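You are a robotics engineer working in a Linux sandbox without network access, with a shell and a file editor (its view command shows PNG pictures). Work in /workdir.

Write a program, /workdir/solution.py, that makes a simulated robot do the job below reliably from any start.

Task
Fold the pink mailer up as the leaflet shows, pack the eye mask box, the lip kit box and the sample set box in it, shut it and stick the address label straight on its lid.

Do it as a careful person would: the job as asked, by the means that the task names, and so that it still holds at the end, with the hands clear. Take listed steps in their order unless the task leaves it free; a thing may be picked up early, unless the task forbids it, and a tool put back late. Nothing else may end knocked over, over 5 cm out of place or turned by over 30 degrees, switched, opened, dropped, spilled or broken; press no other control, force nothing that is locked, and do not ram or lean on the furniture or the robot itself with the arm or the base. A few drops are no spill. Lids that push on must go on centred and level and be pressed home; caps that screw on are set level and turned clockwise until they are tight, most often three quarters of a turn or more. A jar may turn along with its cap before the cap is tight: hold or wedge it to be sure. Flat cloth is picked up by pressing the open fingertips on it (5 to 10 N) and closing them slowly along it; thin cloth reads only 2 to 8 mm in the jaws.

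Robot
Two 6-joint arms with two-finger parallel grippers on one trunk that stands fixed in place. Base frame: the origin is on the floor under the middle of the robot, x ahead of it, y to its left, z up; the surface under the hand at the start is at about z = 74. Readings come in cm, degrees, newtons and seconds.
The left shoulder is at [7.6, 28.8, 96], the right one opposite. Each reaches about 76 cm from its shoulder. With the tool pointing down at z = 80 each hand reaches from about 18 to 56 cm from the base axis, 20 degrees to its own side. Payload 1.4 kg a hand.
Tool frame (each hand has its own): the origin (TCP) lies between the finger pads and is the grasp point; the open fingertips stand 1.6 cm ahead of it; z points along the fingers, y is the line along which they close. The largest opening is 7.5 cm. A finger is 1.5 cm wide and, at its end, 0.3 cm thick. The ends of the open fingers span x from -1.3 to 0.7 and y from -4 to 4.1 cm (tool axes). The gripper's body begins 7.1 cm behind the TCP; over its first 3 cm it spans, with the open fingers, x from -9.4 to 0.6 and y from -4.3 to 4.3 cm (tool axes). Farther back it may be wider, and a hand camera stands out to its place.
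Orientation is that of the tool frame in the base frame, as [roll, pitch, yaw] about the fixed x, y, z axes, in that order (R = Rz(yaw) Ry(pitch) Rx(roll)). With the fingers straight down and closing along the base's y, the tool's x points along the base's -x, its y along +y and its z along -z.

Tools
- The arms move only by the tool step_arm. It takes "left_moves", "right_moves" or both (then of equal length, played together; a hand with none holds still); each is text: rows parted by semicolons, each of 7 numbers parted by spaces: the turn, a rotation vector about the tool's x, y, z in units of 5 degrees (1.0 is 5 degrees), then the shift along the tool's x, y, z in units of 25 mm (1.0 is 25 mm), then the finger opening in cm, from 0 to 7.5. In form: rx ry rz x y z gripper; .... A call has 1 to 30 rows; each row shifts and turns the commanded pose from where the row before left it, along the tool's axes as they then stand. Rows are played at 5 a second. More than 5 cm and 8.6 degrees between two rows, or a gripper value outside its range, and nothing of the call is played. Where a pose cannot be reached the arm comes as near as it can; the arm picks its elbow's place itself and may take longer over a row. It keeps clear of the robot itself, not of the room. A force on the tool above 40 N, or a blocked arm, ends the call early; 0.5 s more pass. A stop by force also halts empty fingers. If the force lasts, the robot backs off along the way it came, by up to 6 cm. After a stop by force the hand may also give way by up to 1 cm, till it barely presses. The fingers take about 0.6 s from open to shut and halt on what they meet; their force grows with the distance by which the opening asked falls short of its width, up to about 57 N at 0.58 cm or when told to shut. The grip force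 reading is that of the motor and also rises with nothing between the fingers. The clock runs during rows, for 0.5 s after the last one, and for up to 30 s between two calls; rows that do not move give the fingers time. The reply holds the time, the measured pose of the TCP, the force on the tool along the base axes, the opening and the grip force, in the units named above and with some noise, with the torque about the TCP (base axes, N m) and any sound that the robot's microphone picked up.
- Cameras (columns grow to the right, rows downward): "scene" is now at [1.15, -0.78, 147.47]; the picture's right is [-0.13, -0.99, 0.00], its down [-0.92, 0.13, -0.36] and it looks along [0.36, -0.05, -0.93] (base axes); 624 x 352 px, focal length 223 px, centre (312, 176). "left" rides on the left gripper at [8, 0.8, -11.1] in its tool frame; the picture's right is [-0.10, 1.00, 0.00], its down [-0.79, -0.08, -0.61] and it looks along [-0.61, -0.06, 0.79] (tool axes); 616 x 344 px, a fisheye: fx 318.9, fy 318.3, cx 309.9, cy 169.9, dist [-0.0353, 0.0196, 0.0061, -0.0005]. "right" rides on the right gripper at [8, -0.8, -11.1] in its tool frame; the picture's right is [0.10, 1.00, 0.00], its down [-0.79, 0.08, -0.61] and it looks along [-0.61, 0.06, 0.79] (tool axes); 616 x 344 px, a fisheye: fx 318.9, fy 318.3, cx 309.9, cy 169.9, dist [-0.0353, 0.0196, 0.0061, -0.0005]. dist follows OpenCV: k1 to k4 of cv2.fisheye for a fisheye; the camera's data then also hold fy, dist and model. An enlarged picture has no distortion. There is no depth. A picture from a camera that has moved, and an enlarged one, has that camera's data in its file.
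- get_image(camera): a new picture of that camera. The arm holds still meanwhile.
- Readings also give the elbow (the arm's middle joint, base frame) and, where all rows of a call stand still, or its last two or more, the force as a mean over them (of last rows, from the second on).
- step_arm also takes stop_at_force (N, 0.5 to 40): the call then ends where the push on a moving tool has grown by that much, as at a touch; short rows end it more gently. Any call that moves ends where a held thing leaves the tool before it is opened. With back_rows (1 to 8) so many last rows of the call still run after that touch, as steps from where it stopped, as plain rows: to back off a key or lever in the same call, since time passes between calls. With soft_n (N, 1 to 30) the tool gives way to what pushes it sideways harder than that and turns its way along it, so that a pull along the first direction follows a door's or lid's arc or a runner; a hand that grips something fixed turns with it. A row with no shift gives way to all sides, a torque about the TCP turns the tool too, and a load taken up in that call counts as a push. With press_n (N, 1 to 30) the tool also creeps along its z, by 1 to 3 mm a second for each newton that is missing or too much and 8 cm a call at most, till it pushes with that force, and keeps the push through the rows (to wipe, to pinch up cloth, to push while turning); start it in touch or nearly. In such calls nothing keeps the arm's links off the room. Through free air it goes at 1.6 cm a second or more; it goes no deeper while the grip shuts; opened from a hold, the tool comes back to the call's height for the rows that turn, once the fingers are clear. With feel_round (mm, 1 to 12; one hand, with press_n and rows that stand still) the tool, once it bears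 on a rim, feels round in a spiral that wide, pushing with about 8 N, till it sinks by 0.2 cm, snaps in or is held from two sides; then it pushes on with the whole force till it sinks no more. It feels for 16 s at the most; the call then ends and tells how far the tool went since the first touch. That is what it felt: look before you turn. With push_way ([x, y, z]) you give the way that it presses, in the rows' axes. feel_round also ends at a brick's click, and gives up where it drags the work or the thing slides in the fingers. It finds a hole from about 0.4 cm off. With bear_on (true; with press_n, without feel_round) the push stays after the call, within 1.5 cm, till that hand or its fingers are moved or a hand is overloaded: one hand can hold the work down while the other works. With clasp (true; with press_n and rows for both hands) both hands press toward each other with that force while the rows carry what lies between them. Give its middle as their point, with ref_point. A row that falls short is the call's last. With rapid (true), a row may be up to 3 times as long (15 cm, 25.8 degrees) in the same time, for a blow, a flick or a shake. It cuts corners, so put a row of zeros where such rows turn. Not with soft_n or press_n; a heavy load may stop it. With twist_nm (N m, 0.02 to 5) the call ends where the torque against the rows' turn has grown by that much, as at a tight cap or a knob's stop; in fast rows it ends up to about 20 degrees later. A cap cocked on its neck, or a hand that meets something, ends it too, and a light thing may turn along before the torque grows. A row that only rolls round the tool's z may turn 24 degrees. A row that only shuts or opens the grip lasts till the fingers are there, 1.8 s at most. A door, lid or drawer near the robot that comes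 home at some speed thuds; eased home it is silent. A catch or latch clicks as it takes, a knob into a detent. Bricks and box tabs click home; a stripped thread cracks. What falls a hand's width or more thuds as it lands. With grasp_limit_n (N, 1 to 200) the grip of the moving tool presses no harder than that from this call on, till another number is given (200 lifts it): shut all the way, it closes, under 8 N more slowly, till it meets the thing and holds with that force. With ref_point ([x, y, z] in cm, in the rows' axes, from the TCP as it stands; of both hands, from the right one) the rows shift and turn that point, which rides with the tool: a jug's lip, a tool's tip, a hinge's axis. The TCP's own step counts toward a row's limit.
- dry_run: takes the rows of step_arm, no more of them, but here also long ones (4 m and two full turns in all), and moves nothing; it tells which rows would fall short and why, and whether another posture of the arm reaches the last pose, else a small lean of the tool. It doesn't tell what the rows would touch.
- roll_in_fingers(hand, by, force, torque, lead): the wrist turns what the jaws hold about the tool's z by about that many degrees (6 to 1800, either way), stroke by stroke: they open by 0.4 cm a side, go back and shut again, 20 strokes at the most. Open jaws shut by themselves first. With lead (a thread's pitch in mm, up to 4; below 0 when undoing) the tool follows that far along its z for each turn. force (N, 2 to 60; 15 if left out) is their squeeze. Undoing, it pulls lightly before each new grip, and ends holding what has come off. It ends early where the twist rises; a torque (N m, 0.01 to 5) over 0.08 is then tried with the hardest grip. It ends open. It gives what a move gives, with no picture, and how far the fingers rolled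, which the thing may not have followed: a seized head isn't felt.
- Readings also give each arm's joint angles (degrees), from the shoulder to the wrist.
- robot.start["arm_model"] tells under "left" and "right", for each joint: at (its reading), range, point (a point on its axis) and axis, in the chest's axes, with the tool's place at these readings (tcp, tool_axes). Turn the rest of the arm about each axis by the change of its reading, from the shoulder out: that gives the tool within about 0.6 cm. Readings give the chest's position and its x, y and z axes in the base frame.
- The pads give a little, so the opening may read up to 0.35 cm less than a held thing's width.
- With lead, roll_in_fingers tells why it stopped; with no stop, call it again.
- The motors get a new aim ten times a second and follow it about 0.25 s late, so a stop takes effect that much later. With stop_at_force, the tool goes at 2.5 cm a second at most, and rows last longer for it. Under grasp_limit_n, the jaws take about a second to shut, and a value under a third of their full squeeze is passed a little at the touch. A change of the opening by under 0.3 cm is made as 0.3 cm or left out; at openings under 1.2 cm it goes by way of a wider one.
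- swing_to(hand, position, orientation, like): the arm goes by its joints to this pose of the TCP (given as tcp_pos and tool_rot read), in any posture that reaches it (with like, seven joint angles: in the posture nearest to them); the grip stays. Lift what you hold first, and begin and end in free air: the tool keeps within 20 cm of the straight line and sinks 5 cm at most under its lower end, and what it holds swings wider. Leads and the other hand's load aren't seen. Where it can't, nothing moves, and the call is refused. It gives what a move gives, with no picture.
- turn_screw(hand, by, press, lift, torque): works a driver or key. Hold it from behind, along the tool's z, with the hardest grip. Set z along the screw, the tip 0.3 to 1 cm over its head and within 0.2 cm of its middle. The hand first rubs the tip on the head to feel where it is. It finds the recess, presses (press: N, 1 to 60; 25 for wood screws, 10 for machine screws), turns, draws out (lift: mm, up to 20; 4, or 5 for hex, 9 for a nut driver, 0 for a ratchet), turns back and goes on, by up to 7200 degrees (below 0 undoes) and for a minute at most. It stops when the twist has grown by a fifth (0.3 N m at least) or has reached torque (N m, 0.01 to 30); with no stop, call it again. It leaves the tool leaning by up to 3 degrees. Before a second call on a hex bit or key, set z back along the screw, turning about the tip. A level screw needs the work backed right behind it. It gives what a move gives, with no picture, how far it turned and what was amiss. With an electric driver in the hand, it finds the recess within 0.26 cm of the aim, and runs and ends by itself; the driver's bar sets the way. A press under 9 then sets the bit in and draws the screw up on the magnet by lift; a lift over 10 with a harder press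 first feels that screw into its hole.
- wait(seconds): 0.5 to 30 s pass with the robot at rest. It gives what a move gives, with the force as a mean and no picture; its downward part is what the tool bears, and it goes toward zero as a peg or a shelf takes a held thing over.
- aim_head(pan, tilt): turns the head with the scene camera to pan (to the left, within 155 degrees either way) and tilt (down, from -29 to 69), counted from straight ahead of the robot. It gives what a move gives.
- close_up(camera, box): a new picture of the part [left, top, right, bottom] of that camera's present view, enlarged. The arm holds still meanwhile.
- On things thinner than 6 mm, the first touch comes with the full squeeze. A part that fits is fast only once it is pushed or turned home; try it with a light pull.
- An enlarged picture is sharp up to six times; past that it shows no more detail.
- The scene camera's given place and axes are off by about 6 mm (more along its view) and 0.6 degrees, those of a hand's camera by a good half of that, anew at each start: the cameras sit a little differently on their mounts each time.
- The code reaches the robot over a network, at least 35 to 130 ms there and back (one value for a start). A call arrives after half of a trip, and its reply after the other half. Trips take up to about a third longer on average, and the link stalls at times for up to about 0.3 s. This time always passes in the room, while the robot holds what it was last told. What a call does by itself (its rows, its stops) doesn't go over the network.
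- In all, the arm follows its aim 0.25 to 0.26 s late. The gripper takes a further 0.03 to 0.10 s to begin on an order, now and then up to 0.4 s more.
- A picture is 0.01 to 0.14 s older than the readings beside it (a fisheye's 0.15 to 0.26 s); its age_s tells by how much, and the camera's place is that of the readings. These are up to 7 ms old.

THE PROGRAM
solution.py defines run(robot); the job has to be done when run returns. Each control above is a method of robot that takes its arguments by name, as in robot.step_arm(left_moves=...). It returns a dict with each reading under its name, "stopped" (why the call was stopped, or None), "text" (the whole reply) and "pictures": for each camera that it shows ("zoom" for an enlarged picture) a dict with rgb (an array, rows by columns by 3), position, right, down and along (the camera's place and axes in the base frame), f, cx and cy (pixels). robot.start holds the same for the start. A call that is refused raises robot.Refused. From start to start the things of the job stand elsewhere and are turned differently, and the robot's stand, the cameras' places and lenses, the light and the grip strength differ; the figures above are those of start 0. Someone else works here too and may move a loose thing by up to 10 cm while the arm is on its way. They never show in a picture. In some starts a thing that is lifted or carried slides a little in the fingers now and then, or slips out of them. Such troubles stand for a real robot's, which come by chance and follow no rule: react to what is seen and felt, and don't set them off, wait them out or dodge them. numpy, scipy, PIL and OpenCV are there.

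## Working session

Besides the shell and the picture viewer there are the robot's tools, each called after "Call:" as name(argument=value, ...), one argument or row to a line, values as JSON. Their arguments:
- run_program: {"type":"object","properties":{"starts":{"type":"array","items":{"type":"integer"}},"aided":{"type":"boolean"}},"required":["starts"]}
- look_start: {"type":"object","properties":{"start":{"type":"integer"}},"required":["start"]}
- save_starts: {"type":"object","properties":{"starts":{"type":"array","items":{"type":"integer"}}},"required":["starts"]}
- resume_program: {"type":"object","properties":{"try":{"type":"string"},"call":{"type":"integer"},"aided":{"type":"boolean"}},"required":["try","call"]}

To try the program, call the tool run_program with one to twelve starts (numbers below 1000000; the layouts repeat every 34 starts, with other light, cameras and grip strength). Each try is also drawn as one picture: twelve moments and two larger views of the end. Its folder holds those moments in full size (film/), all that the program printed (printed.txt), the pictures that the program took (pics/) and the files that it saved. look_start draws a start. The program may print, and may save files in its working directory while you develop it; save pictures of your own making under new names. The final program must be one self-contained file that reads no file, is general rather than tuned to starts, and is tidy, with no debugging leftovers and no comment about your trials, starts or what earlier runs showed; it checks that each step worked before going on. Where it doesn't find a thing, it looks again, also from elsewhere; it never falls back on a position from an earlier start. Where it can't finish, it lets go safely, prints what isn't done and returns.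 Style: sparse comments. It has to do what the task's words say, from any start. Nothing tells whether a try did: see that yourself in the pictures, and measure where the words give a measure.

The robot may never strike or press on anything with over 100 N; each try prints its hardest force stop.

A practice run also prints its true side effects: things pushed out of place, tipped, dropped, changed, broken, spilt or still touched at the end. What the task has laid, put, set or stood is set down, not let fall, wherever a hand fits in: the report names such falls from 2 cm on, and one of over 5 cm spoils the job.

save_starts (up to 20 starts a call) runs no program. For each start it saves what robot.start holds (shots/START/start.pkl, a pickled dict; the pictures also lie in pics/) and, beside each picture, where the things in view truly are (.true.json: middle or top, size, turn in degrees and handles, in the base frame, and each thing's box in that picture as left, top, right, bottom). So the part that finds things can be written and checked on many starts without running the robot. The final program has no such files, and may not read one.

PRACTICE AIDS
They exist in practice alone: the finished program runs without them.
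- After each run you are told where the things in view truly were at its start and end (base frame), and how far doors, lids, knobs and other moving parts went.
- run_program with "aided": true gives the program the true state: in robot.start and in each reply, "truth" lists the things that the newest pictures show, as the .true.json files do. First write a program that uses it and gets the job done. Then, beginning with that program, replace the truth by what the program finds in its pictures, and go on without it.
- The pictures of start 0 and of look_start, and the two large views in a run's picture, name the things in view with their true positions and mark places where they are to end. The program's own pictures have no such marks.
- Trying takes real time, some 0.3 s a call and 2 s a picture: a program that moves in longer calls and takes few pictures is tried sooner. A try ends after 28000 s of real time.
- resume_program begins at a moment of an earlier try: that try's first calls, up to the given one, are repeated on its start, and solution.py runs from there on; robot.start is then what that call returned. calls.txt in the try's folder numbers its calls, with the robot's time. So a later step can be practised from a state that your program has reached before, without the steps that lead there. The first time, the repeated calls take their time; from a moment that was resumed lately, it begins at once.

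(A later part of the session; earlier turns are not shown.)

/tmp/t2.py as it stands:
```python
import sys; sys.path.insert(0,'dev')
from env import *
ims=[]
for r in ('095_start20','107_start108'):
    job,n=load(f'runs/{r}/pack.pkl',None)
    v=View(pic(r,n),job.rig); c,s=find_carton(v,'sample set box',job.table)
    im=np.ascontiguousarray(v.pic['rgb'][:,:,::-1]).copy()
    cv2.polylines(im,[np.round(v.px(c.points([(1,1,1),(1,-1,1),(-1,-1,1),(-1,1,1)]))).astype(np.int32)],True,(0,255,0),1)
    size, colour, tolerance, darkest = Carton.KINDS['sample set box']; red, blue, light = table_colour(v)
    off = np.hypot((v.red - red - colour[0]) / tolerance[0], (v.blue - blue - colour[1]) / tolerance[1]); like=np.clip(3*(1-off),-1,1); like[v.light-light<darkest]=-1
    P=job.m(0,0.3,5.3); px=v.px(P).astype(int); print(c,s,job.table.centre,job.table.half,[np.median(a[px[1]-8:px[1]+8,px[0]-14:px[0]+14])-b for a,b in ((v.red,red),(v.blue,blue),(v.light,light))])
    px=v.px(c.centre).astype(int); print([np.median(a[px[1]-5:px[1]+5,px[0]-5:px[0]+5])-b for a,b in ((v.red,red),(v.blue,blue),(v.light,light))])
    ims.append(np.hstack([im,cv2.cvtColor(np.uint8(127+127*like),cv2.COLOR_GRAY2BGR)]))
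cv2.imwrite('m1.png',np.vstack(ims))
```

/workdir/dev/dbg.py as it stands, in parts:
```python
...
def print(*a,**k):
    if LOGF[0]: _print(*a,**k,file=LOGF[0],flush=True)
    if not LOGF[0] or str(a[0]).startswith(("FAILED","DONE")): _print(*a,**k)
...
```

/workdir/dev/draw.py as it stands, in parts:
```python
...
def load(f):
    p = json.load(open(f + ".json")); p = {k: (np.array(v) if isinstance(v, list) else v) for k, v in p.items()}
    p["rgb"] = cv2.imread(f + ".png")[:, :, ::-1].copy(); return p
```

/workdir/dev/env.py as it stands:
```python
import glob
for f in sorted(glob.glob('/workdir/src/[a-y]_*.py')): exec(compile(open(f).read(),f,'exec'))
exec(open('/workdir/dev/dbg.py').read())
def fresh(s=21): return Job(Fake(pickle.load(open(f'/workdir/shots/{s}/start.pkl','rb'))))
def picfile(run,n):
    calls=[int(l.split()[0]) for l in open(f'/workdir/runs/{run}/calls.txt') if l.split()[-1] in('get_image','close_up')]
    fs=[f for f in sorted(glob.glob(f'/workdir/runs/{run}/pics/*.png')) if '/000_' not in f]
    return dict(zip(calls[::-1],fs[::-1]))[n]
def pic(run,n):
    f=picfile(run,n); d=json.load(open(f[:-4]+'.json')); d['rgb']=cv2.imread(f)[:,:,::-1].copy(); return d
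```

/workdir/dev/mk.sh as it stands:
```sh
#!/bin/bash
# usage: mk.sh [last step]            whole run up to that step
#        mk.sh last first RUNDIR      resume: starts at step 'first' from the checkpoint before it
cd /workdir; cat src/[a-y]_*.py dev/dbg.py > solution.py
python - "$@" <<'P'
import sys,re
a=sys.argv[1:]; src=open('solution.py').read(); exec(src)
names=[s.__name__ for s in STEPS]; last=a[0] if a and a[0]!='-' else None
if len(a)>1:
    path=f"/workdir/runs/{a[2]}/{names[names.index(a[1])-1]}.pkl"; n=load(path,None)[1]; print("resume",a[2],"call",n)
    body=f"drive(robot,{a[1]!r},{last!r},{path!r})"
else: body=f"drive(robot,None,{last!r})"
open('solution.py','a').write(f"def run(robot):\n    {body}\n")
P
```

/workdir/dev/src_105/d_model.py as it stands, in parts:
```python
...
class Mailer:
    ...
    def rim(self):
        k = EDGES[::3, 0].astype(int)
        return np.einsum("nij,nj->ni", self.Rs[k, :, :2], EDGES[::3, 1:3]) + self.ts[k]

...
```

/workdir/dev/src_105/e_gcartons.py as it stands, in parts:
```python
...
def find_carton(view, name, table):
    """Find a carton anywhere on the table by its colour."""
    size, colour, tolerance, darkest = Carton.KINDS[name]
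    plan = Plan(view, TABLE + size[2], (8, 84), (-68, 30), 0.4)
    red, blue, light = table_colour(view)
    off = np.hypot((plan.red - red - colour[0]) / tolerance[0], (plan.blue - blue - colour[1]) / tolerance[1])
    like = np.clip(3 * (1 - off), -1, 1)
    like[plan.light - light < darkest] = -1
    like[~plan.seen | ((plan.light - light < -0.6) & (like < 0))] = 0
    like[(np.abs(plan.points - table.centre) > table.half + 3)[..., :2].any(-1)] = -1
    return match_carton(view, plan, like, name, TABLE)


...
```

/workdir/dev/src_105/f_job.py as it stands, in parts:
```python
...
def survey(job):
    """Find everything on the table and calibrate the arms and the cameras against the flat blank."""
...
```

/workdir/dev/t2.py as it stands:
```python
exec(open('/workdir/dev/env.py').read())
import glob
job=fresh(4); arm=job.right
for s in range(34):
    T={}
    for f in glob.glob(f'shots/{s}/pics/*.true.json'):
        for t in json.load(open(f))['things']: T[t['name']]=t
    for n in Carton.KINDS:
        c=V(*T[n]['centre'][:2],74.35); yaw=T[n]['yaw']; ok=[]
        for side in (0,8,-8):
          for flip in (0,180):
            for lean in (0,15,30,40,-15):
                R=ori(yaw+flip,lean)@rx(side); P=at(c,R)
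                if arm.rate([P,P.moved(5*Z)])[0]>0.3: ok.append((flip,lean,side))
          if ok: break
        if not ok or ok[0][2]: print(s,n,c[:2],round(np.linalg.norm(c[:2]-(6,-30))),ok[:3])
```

View /workdir/m1.png

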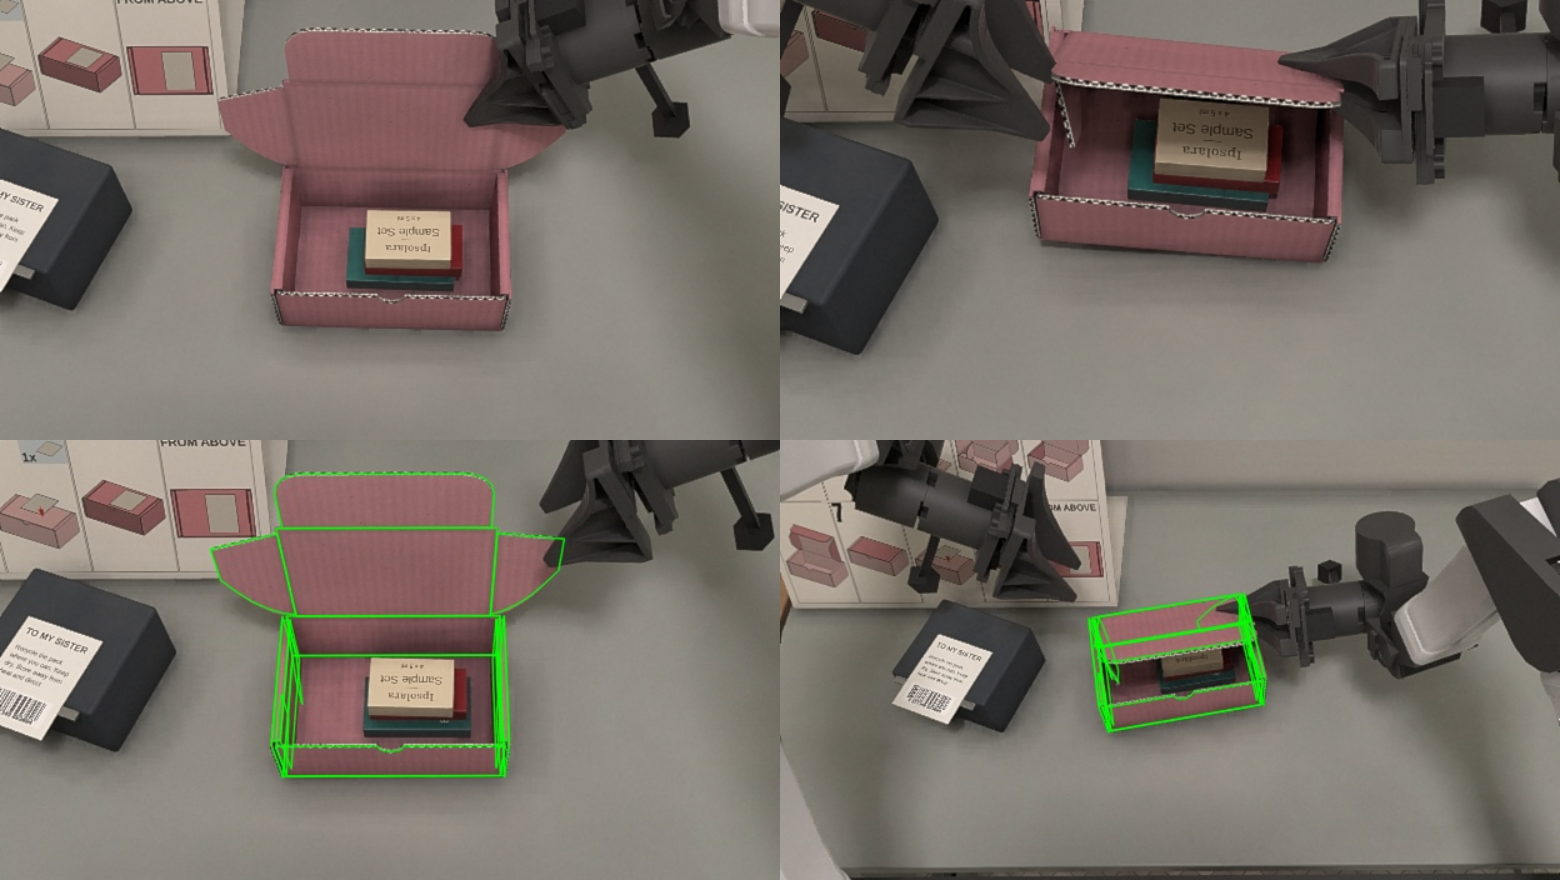

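```bash
cd /workdir && grep "left over sample" runs/105_*/log.txt | cut -c1-100 | grep " 0\.7"; ls -d runs/*/pics | wc -l; for d in runs/10[5-7]_*; do echo -n "$(ls $d/pics 2>/dev/null| wc -l) "; done; sed -i "s/'095_start20','107_start108'/'107_start108','107_start106'/" /tmp/t2.py; python /tmp/t2.py
```

```text
runs/105_start24/log.txt:   left over sample set box 0.68 [51.53 12.89  0.76]
runs/105_start26/log.txt:   left over sample set box 0.62 [60.28 16.46  0.76]
runs/105_start27/log.txt:   left over sample set box 0.73 [45.96 12.36  0.88]
runs/105_start50/log.txt:   left over sample set box 0.72 [61.83 10.44  0.79]
runs/105_start62/log.txt:   left over sample set box 0.69 [61.23 10.08  0.73]
33
204 208 200 200 192 192 200 204 196 214 202 212 142 150 148 140 138 156 124 142 148 138 148 144 202 198 Carton(name='sample set box', centre=array([ 44.65, -58.6 ,  74.85]), yaw=np.float64(-12.65064160788826)) 0.7453796106690167 [41.   2.5 73. ] [27.5 59.5  1. ] [np.float32(0.094706915), np.float32(-0.10636005), np.float32(0.23601246)]
[np.float32(0.03174343), np.float32(-0.09497437), np.float32(0.07811785)]
Carton(name='sample set box', centre=array([41.77,  2.12, 74.85]), yaw=np.float64(87.93318229431948)) 0.9520958083832335 [48. -2. 73.] [27.5 59.5  1. ] [np.float32(0.088070594), np.float32(-0.1028933), np.float32(0.2692175)]
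[np.float32(0.09029337), np.float32(-0.10612745), np.float32(0.22576714)]
```

View /workdir/m1.png

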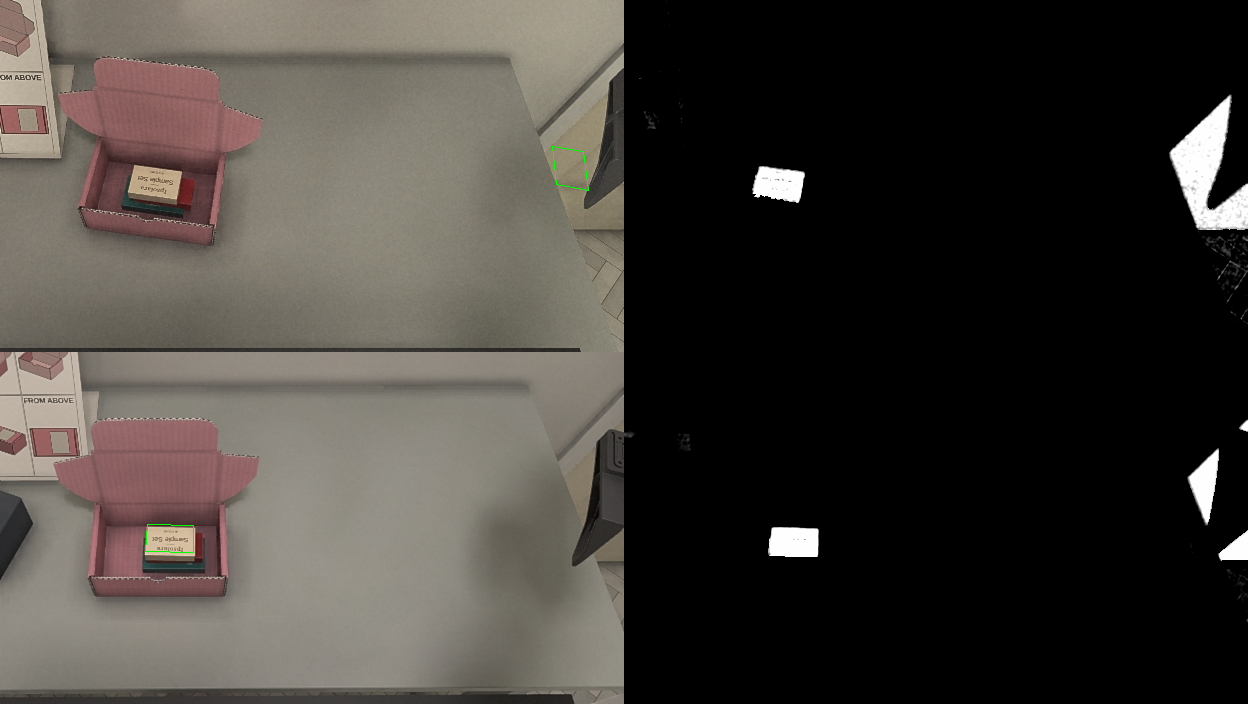

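```bash
cd /workdir && cat src/e_iroom.py; cat > /tmp/t3.py <<'P'
import sys; sys.path.insert(0,'dev')
from env import *
out={}
for f in sorted(glob.glob('runs/*/survey.pkl')):
    try: job,n=load(f,None); t=job.table
    except Exception as e: continue
    s=int(f.split('start')[1].split('/')[0])%34
    try: out[s]=round(float(max((np.abs(c.rim()-t.centre)-t.half)[:,:2].max() for c in job.cartons.values())),1)
    except Exception: pass
print(sorted(out.items()))
P
python /tmp/t3.py
```

```text
def find_table(view):
    """The table top as a block, from the edges that run along and across it."""
    depth, width = 55.0, 119.0
    plan = Plan(view, TABLE, (22, 95), (-72, 88), 0.5)
    colour = np.stack([plan.light, 2 * plan.red, 2 * plan.blue], -1)

    def edges(strip, axis):
        change = np.median(np.roll(strip, 1, axis) - np.roll(strip, -1, axis), 1 - axis)
        return np.minimum(np.linalg.norm(change, axis=-1), 0.15)[1:-1]

    xs, ys = plan.points[0, 1:-1, 0], plan.points[1:-1, 0, 1]
    across, right, left = edges(colour[70:170], 1), edges(colour[:, 16:86], 0), edges(colour[:, 6:46], 0)
    back = max(np.arange(60, 92, 0.5), key=lambda x: np.interp(x, xs, across) + 0.3 * np.interp(x - depth, xs, across, 0))
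    side = max(np.arange(-70, -33, 0.5), key=lambda y: np.interp(y, ys, right) + np.interp(y + width, ys, left))
    return Block(V(back - depth / 2, side + width / 2, TABLE - 1), np.eye(3), V(depth / 2, width / 2, 1))


def find_leaflet(view, table):
    """The leaning leaflet as a block, and the share of its outline that shows brighter inside."""
    half = V(21, 14.85, 0.3)
    t = np.linspace(-0.9, 0.9, 12)
    own = np.vstack([np.c_[t, 0 * t + k, 0 * t, 0 * t + k] for k in (-1, 1)]
                    + [np.c_[0 * t + k, t, 0 * t + k, 0 * t] for k in (-1, 1)])
    corner = table.centre + table.half
    centres = corner + np.mgrid[-26:-3:0.7, -38:-12:0.7, 13.3:14].reshape(3, -1).T
    best = (-np.inf, None)
    for yaw in range(-110, -69, 2):
        R = rz(yaw) @ rx(60)
        inner, outer = (view.sample(view.light, view.px(centres[:, None] + (own[:, :2] * half[:2] + k * own[:, 2:]) @ R.T[:2]))
                        for k in (-0.55, 0.55))
        score = np.clip((inner - outer) / 0.15, -0.3, 1).mean(1)
        best = max(best, (score.max(), Block(centres[score.argmax()], R, half)), key=lambda option: option[0])
    return best[::-1]


[(0, -6.8), (1, -9.9), (2, -1.9), (3, -5.4), (4, -3.9), (5, -4.8), (6, -5.6), (7, -7.6), (8, -7.3), (9, -7.4), (10, -2.8), (11, -6.9), (12, -6.3), (13, -14.4), (14, -5.1), (15, -7.5), (16, -12.7), (17, -5.8), (18, -5.0), (19, -7.2), (20, -3.7), (21, -10.5), (22, -3.8), (23, -8.1), (24, -5.1), (25, -3.9), (26, -4.4), (27, -4.1), (28, -5.7), (29, -5.8), (30, -14.6), (31, -2.7), (32, -11.3), (33, -5.0)]
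```

```bash
cd /workdir && sed -i 's/> table.half + 3)/> table.half + 0.5)/' src/e_gcartons.py && python /tmp/t2.py | grep Carton | cut -c1-130; cat src/k_label.py src/g_ashove.py; dev/mk.sh -
```

```text
Carton(name='sample set box', centre=array([42.53,  4.35, 74.85]), yaw=np.float64(78.22769228874685)) 0.9826589595375722 [41.   2.
Carton(name='sample set box', centre=array([41.77,  2.12, 74.85]), yaw=np.float64(87.93318229431948)) 0.9520958083832335 [48. -2. 
def label_pose(label, lean, sense):
    """A pinch of the label's near end; the sense tells which finger is uppermost."""
    c, s = cs(lean)
    return at(label(0, Label.PINCH), tool(label.R @ V(s, c, 0), sense * label.R[:, 2]), 0)


def peel_way(label, slope, lean, sense):
    """Poses that bring one finger under the label's end, turn that up to the slope, pinch it and peel it off."""
    held = label.raised(slope, -2.2)
    pinch, wide = label_pose(held, lean, sense), np.interp(slope, (40, 70), (4, 6.5))

    def under(share, grip, gap=0.0):
        edge = label.raised(share * slope, -2.2)(0, -4.75)
        return at(edge + held.R @ V(0, 1.25, -gap), pinch.R, grip, -sense)

    near = under(0, wide, 0.9)
    return [near.back(5).moved(3 * Z), near.back(2.5), near, under(0, wide), under(0.5, wide), under(0.9, 2), pinch,
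            *[pinch.moved(label.R @ V(0, 0.15 * up, up)) for up in (2, 5, 9)]]


def label_place(m):
    return Label(m(2.0, 0.1, 6.55), m.R)


def lay_way(goal, pinch, held):
    """Poses that lay the held label on its place, far end first."""
    def hand(chord, slope):
        R, pinched = goal.R @ rx(-slope), goal.raised(chord, 4.75)(0, Label.PINCH + 0.004 * abs(slope - chord))
        return pinch.carried(held, Label(pinched - Label.PINCH * R[:, 1], R))

    hover = hand(38, 38).moved(2 * Z)
    return [hover.moved(4 * Z), hover, hand(42, 38), hand(32, 38), hand(22, 38), hand(13, 36), hand(7, 35)]


def clasp_pose(m, side, off=0.0):
    return at(m(side * (9.5 + off), 0, 3.2), side_tool(m, side, 28, 28), 0, push=-3 * side * (off == 0) * m.R[:, 0])


def plan_label(job, spare):
    """The pinch (slope, lean, sense) and the place of the mailer that leave the left hand most room, or None."""
    arm, label, fixtures = job.left, job.label, job.fixtures()
    places = [Mailer.lying(x, y, yaw, job.m.angles) for yaw in (-70, -85, -100, -115, -130) for x, y in ((42, -2), (47, 0))]
    places = [job.m] + [m for m in places if arm.rate([clasp_pose(m, -1, 3).moved(7 * Z), clasp_pose(m, -1)], fixtures) > 2]

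    def room(way, blocks, floor=0.2):
        least = arm.rate(way, blocks, floor=floor)
        return min(least, 2.0) if least > floor else -np.inf

    def peeling(slope, lean, sense):
        return room(peel_way(label, slope, lean, sense), job.obstacles(), spare) - abs(slope - 40) / 25

    def laying(m, lean, sense):
        way = lay_way(label_place(m), label_pose(label, lean, sense), label)
        way = [way[0], way[-1], way[-1].moved(-2.5 * m.R[:, 1])]
        return room(way, fixtures + m.blocks("lid")) - (m is not job.m) * (0.4 + apart(m, job.m) / 30)

    best = (-np.inf,)
    for lean, sense in [(sense * lean, sense) for lean in (0, 12, -12, 24, -24, 36, 48, 60, 70) for sense in (1, -1)]:
        score, slope = max((peeling(slope, lean, sense), slope) for slope in (15, 28, 40, 50, 60, 68))
        score -= (lean / 60) ** 2
        if score + 2 > best[0]:
            more, k = max((laying(m, lean, sense), k) for k, m in enumerate(places))
            best = max(best, (score + more, (slope, lean, sense), k))
    if best[0] == -np.inf:
        return None
    print("   plan", round(best[0], 1), best[1], places[best[2]].t[:2], round(places[best[2]].yaw))  #D
    return best[1], places[best[2]]


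def shift_box(job, goal):
    """Slide the shut mailer to the goal between the fingertips of both hands."""
    def both(way, **options):
        job.rig.move({job.arm(side): way(side) for side in (-1, 1)}, **options)

    m = job.m
    both(lambda k: [clasp_pose(m, k, 3).moved(7 * Z).freely(), clasp_pose(m, k, 2), clasp_pose(m, k)], speed=2)
    both(lambda k: [clasp_pose(place, k) for place in drag_places(m, goal)], speed=1.5, together=True)
    job.m = goal
    both(lambda k: [clasp_pose(goal, k, 2), clasp_pose(goal, k, 3).moved(7 * Z), job.arm(k).rest])
    job.look(shift=2, spin=6, half=24)


def slide_feeder(job, shift, swing):
    """Slide and turn the feeder with both fingertips on its side, pushing no harder than it takes."""
    rig, arm, feeder = job.rig, job.left, job.label.blocks[0]
    side = -np.sign(shift @ feeder.R[:, 0])
    places = [Block(feeder.centre + t * shift, rz(t * swing) @ feeder.R, None) for t in np.linspace(0, 1, 13)]

    def way(tilt, lean, sense):
        c, s = cs(tilt)
        touch = at(feeder.centre + feeder.R @ V(6.3 * side, -0.5, 0), feeder.R @ rx(-lean) @ tool(V(-side * s, 0, -c), sense * Y), 5.5)
        near = touch.moved(1.8 * side * feeder.R[:, 0])
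        return [near.back(7), near, *[touch.carried(feeder, place) for place in places]]

    def room(poses):
        return min(arm.rate(poses, job.leaflet + job.m.blocks()), 1.5)

    best = max((way(tilt, lean, sense) for tilt in (30, 20) for lean in (0, 10, 20, 30) for sense in (1, -1)), key=room)
    print("   slide", shift, room(best))  #D
    if room(best) < 0 or not on_table(job, places[-1].centre, 7):
        return
    rig.go(arm, best[0].freely(), best[1], speed=1.5)
    force = 2.0
    for pose in best[2:]:
        while force < 20:
            rig.go(arm, pose.pushing(force * unit(shift)), speed=0.5)
            print("   nudge", force, arm.tip() - pose.p - pose.R @ TIP, arm.force)  #D
            if (pose.p + pose.R @ TIP - arm.tip()) @ unit(shift) < 0.7:
                break
            force += 1
    rig.go(arm, arm.pose, arm.pose.back(8), arm.rest)


def take_label(job, grasp, place):
    """Peel the label off its feeder: the left hand's pinch and where the label lies in it, or None if that missed."""
    rig, arm = job.rig, job.left
    if place is not job.m:
        shift_box(job, place)
    label = job.label
    for k in range(2):
        pose = peel_way(label, *grasp)[k]
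        rig.go(arm, *[pose.freely()][k:], pose, pose)
        view = rig.hand_view(arm)
        label, share = fit_label(view, label, 0.5)
        lseen(job, view, label, share)  #D
        if share < 0.4 or apart(label, job.label, 8) > 3:
            rig.go(arm, pose.back(3).moved(4 * Z), arm.rest)
            return None
    way = peel_way(label, *grasp)
    rig.go(arm, *way[1:6], speed=0.8)
    peek(job, arm, "under")  #D
    rig.go(arm, *[way[6]] * 5, grasp_limit_n=20)
    carried = arm.pose.opened(0), label.raised(grasp[0], -2.2)
    rig.go(arm, *way[7:], speed=1)
    view = rig.hand_view(arm)
    left_behind, share = fit_label(view, label, 0.3)
    lseen(job, view, left_behind, share)  #D
    if share > 0.55:
        job.park(arm)
        return None
    return carried


def label_in_hand(job, pinch, held):
    """Correct the label's place in the left hand by a look from the right one. Its free end droops a little."""
    rig, m, now = job.rig, job.m, job.left.pose.opened(0)
    Q = now.R @ pinch.R.T
    expected = Label(now.p + Q @ (held.centre - pinch.p), Q @ held.R).raised(4, Label.PINCH)
    for reach, angles in [(reach, angles) for reach in (24, 28) for angles in ((75, 15, -60), (75, 15, -30), (100, 30, -30))]:
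        pose = looking_at(expected.centre, ori(*angles), reach)
        if job.right.rate([pose], job.obstacles(), job.left.aim) < 1:
            continue
        rig.go(job.right, pose.freely(), pose, pose)
        view = rig.hand_view(job.right)
        box = fit_mailer([view], m, 0.5, 1.5).mailer
        label, share = fit_label(view, expected.carried(m, box), 0.2, 3)
        lseen(job, view, label, share, expected.carried(m, box)); print("   box", (box.t - m.t) @ m.R, box.yaw - m.yaw)  #D
        if share > 0.45:
            return now, label.carried(box, m).raised(-4, Label.PINCH)
    return pinch, held


def lay_label(job, carried):
    """Lay the label on the lid, slide the left hand off it while the right one holds it, and press it on all along."""
    rig, left, right = job.rig, job.left, job.right
    job.look(half=24)
    goal = label_place(job.m)
    above = lay_way(goal, *carried)[0]
    rig.go(left, above.freely(), above, speed=2)
    for _ in range(2):
        rig.go(left, *[lay_way(goal, *carried)[1]] * 2, speed=1.5)
        carried = label_in_hand(job, *carried)
    rig.go(left, *lay_way(goal, *carried)[1:], speed=0.7)

    def dab(y):
        pose = at(goal(0.8, y), ori(job.m.yaw + 178, 32), 0)
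        return [pose.moved(1.2 * Z), *[pose.pushing(-7 * Z)] * 2, pose.moved(1.2 * Z)]

    over, press = dab(1)[:2]
    rig.go(right, over.moved(5 * Z + 3 * goal.R[:, 0]).freely(), over, press, speed=1.5)
    see(job, "laid", (0, 0, 7), 16)  #D
    rig.grip(left, 1.2)
    rig.go(left, left.goal.moved(-2.5 * goal.R[:, 1]), speed=0.6)
    rig.go(left, left.goal.moved(goal.R @ V(-1, -1.5, 1.5)), left.goal.moved(goal.R @ V(-8, -3, 6)), left.rest)
    rig.go(right, over, *[pose for y in (2.1, 3.2, 4.2, 0, -1.1, -2.2, -3.2, -4.2) for pose in dab(y)], over.moved(6 * Z), right.rest)


def label_is_on(job):
    job.look(dict(lid=4), half=24)
    view = job.rig.scene_view(label_place(job.m).centre, 16)
    label, share = fit_label(view, label_place(job.m))
    lseen(job, view, label, share, label_place(job.m))  #D
    if share > 0.5 and abs(wrap(bearing(label.R[:, 0]) - job.m.yaw)) > 8:
        raise Failed("the label lies askew")
    return share > 0.5


def stick_label(job):
    """Where the label points too closely at the trunk, its feeder is slid aside for the peeling and put back."""
    home = None
    for attempt in range(5):
        job.label = job.find("address label", find_label, job.label.centre, 30, 0.72)
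        job.park(job.left, job.right)
        plan = plan_label(job, 0.2 if home is not None else 2.0 if attempt else 1.4)
        if not plan and home is None:
            home = job.label.blocks[0].centre
            slide_feeder(job, V(2, 8.5, 0), -10)
        carried = plan and take_label(job, *plan)
        if carried:
            lay_label(job, carried)
            if label_is_on(job):
                if home is not None and np.linalg.norm(home - job.label.blocks[0].centre) > 3:
                    slide_feeder(job, 0.85 * (home - job.label.blocks[0].centre), 0)
                return
    raise Failed("the label could not be taken")


def apart(thing, other, spread=14.0):
    """How far apart two places of a thing are, counting its turn at the distance spread from its centre."""
    swing = np.radians(np.linalg.norm(rotvec(thing.R @ other.R.T)))
    return np.hypot(np.linalg.norm(thing.centre - other.centre), spread * swing)


def on_table(job, point, margin):
    return (np.abs(point - job.table.centre) < job.table.half - margin)[:2].all()


def finger_way(arm, points, blocks):
    """Poses of the closed fingertips along the points, or None where the arm cannot go there."""
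    for tilt in (16, 26, 4):
        way = [at(p, ori(bearing(p - arm.points[0]), tilt), 0) for p in points]
        if arm.rate([way[0].moved(3 * Z), *way, way[-1].moved(3 * Z)], blocks, floor=1.0) > 1.0:
            return way
    return None


def shove(job, thing, goal, contacts, rim, spread, blocks):
    """One push with a fingertip that brings a thing nearer to the goal; returns the place it should then have.

    contacts are points on its sides with their outward normals; spread is the mean lever of its friction.
    """
    start, options = Block(thing.centre, thing.R, None), []
    margin = min(1.5, distance(blocks, rim).min() - 0.2)
    for point, normal in contacts:
        spin = np.cross(normal, point - start.centre) / spread ** 2
        step = 2 / np.linalg.norm(np.cross(spin, point - start.centre) - normal)
        place, Q, tips = start, np.eye(3), [point + 2.2 * normal, point + 0.4 * normal]
        while len(tips) < 14 and distance(blocks, np.array(tips)).min() > 1.5:
            place = Block(place.centre - step * Q @ normal, turn(np.degrees(step * spin)) @ place.R, None)
            Q = place.R @ start.R.T
            tips = tips + [place.centre + Q @ (tips[1] - start.centre)]
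            if distance(blocks, place.centre + (rim - start.centre) @ Q.T).min() < margin:
                break
            if on_table(job, place.centre, 8) and all(on_table(job, p, 1.5) for p in tips):
                options.append((apart(place, goal, spread), tips, place))
    for cost, tips, place in sorted(options, key=lambda option: option[0]):
        if cost > apart(start, goal, spread) - 0.4:
            break
        for arm in sorted((job.left, job.right), key=lambda arm: -arm.side * tips[-1][1]):
            way = finger_way(arm, tips[::-1], blocks)
            if way:
                way, press = way[::-1], -4 * Z * (tips[0][2] < TABLE + 0.5)
                print("   shove", arm.name, tips[0], tips[-1], place.centre, round(bearing(place.R[:, 0])))  #D
                job.rig.go(arm, way[0].moved(4 * Z).freely(), way[0].moved(Z))
                job.rig.go(arm, *[pose.pushing(press) for pose in way], speed=1.2)
                job.rig.go(arm, way[-1].moved(0.5 * (way[-2].p - way[-1].p) + Z), way[-2].moved(5 * Z), arm.rest)
                return place
    return None
```

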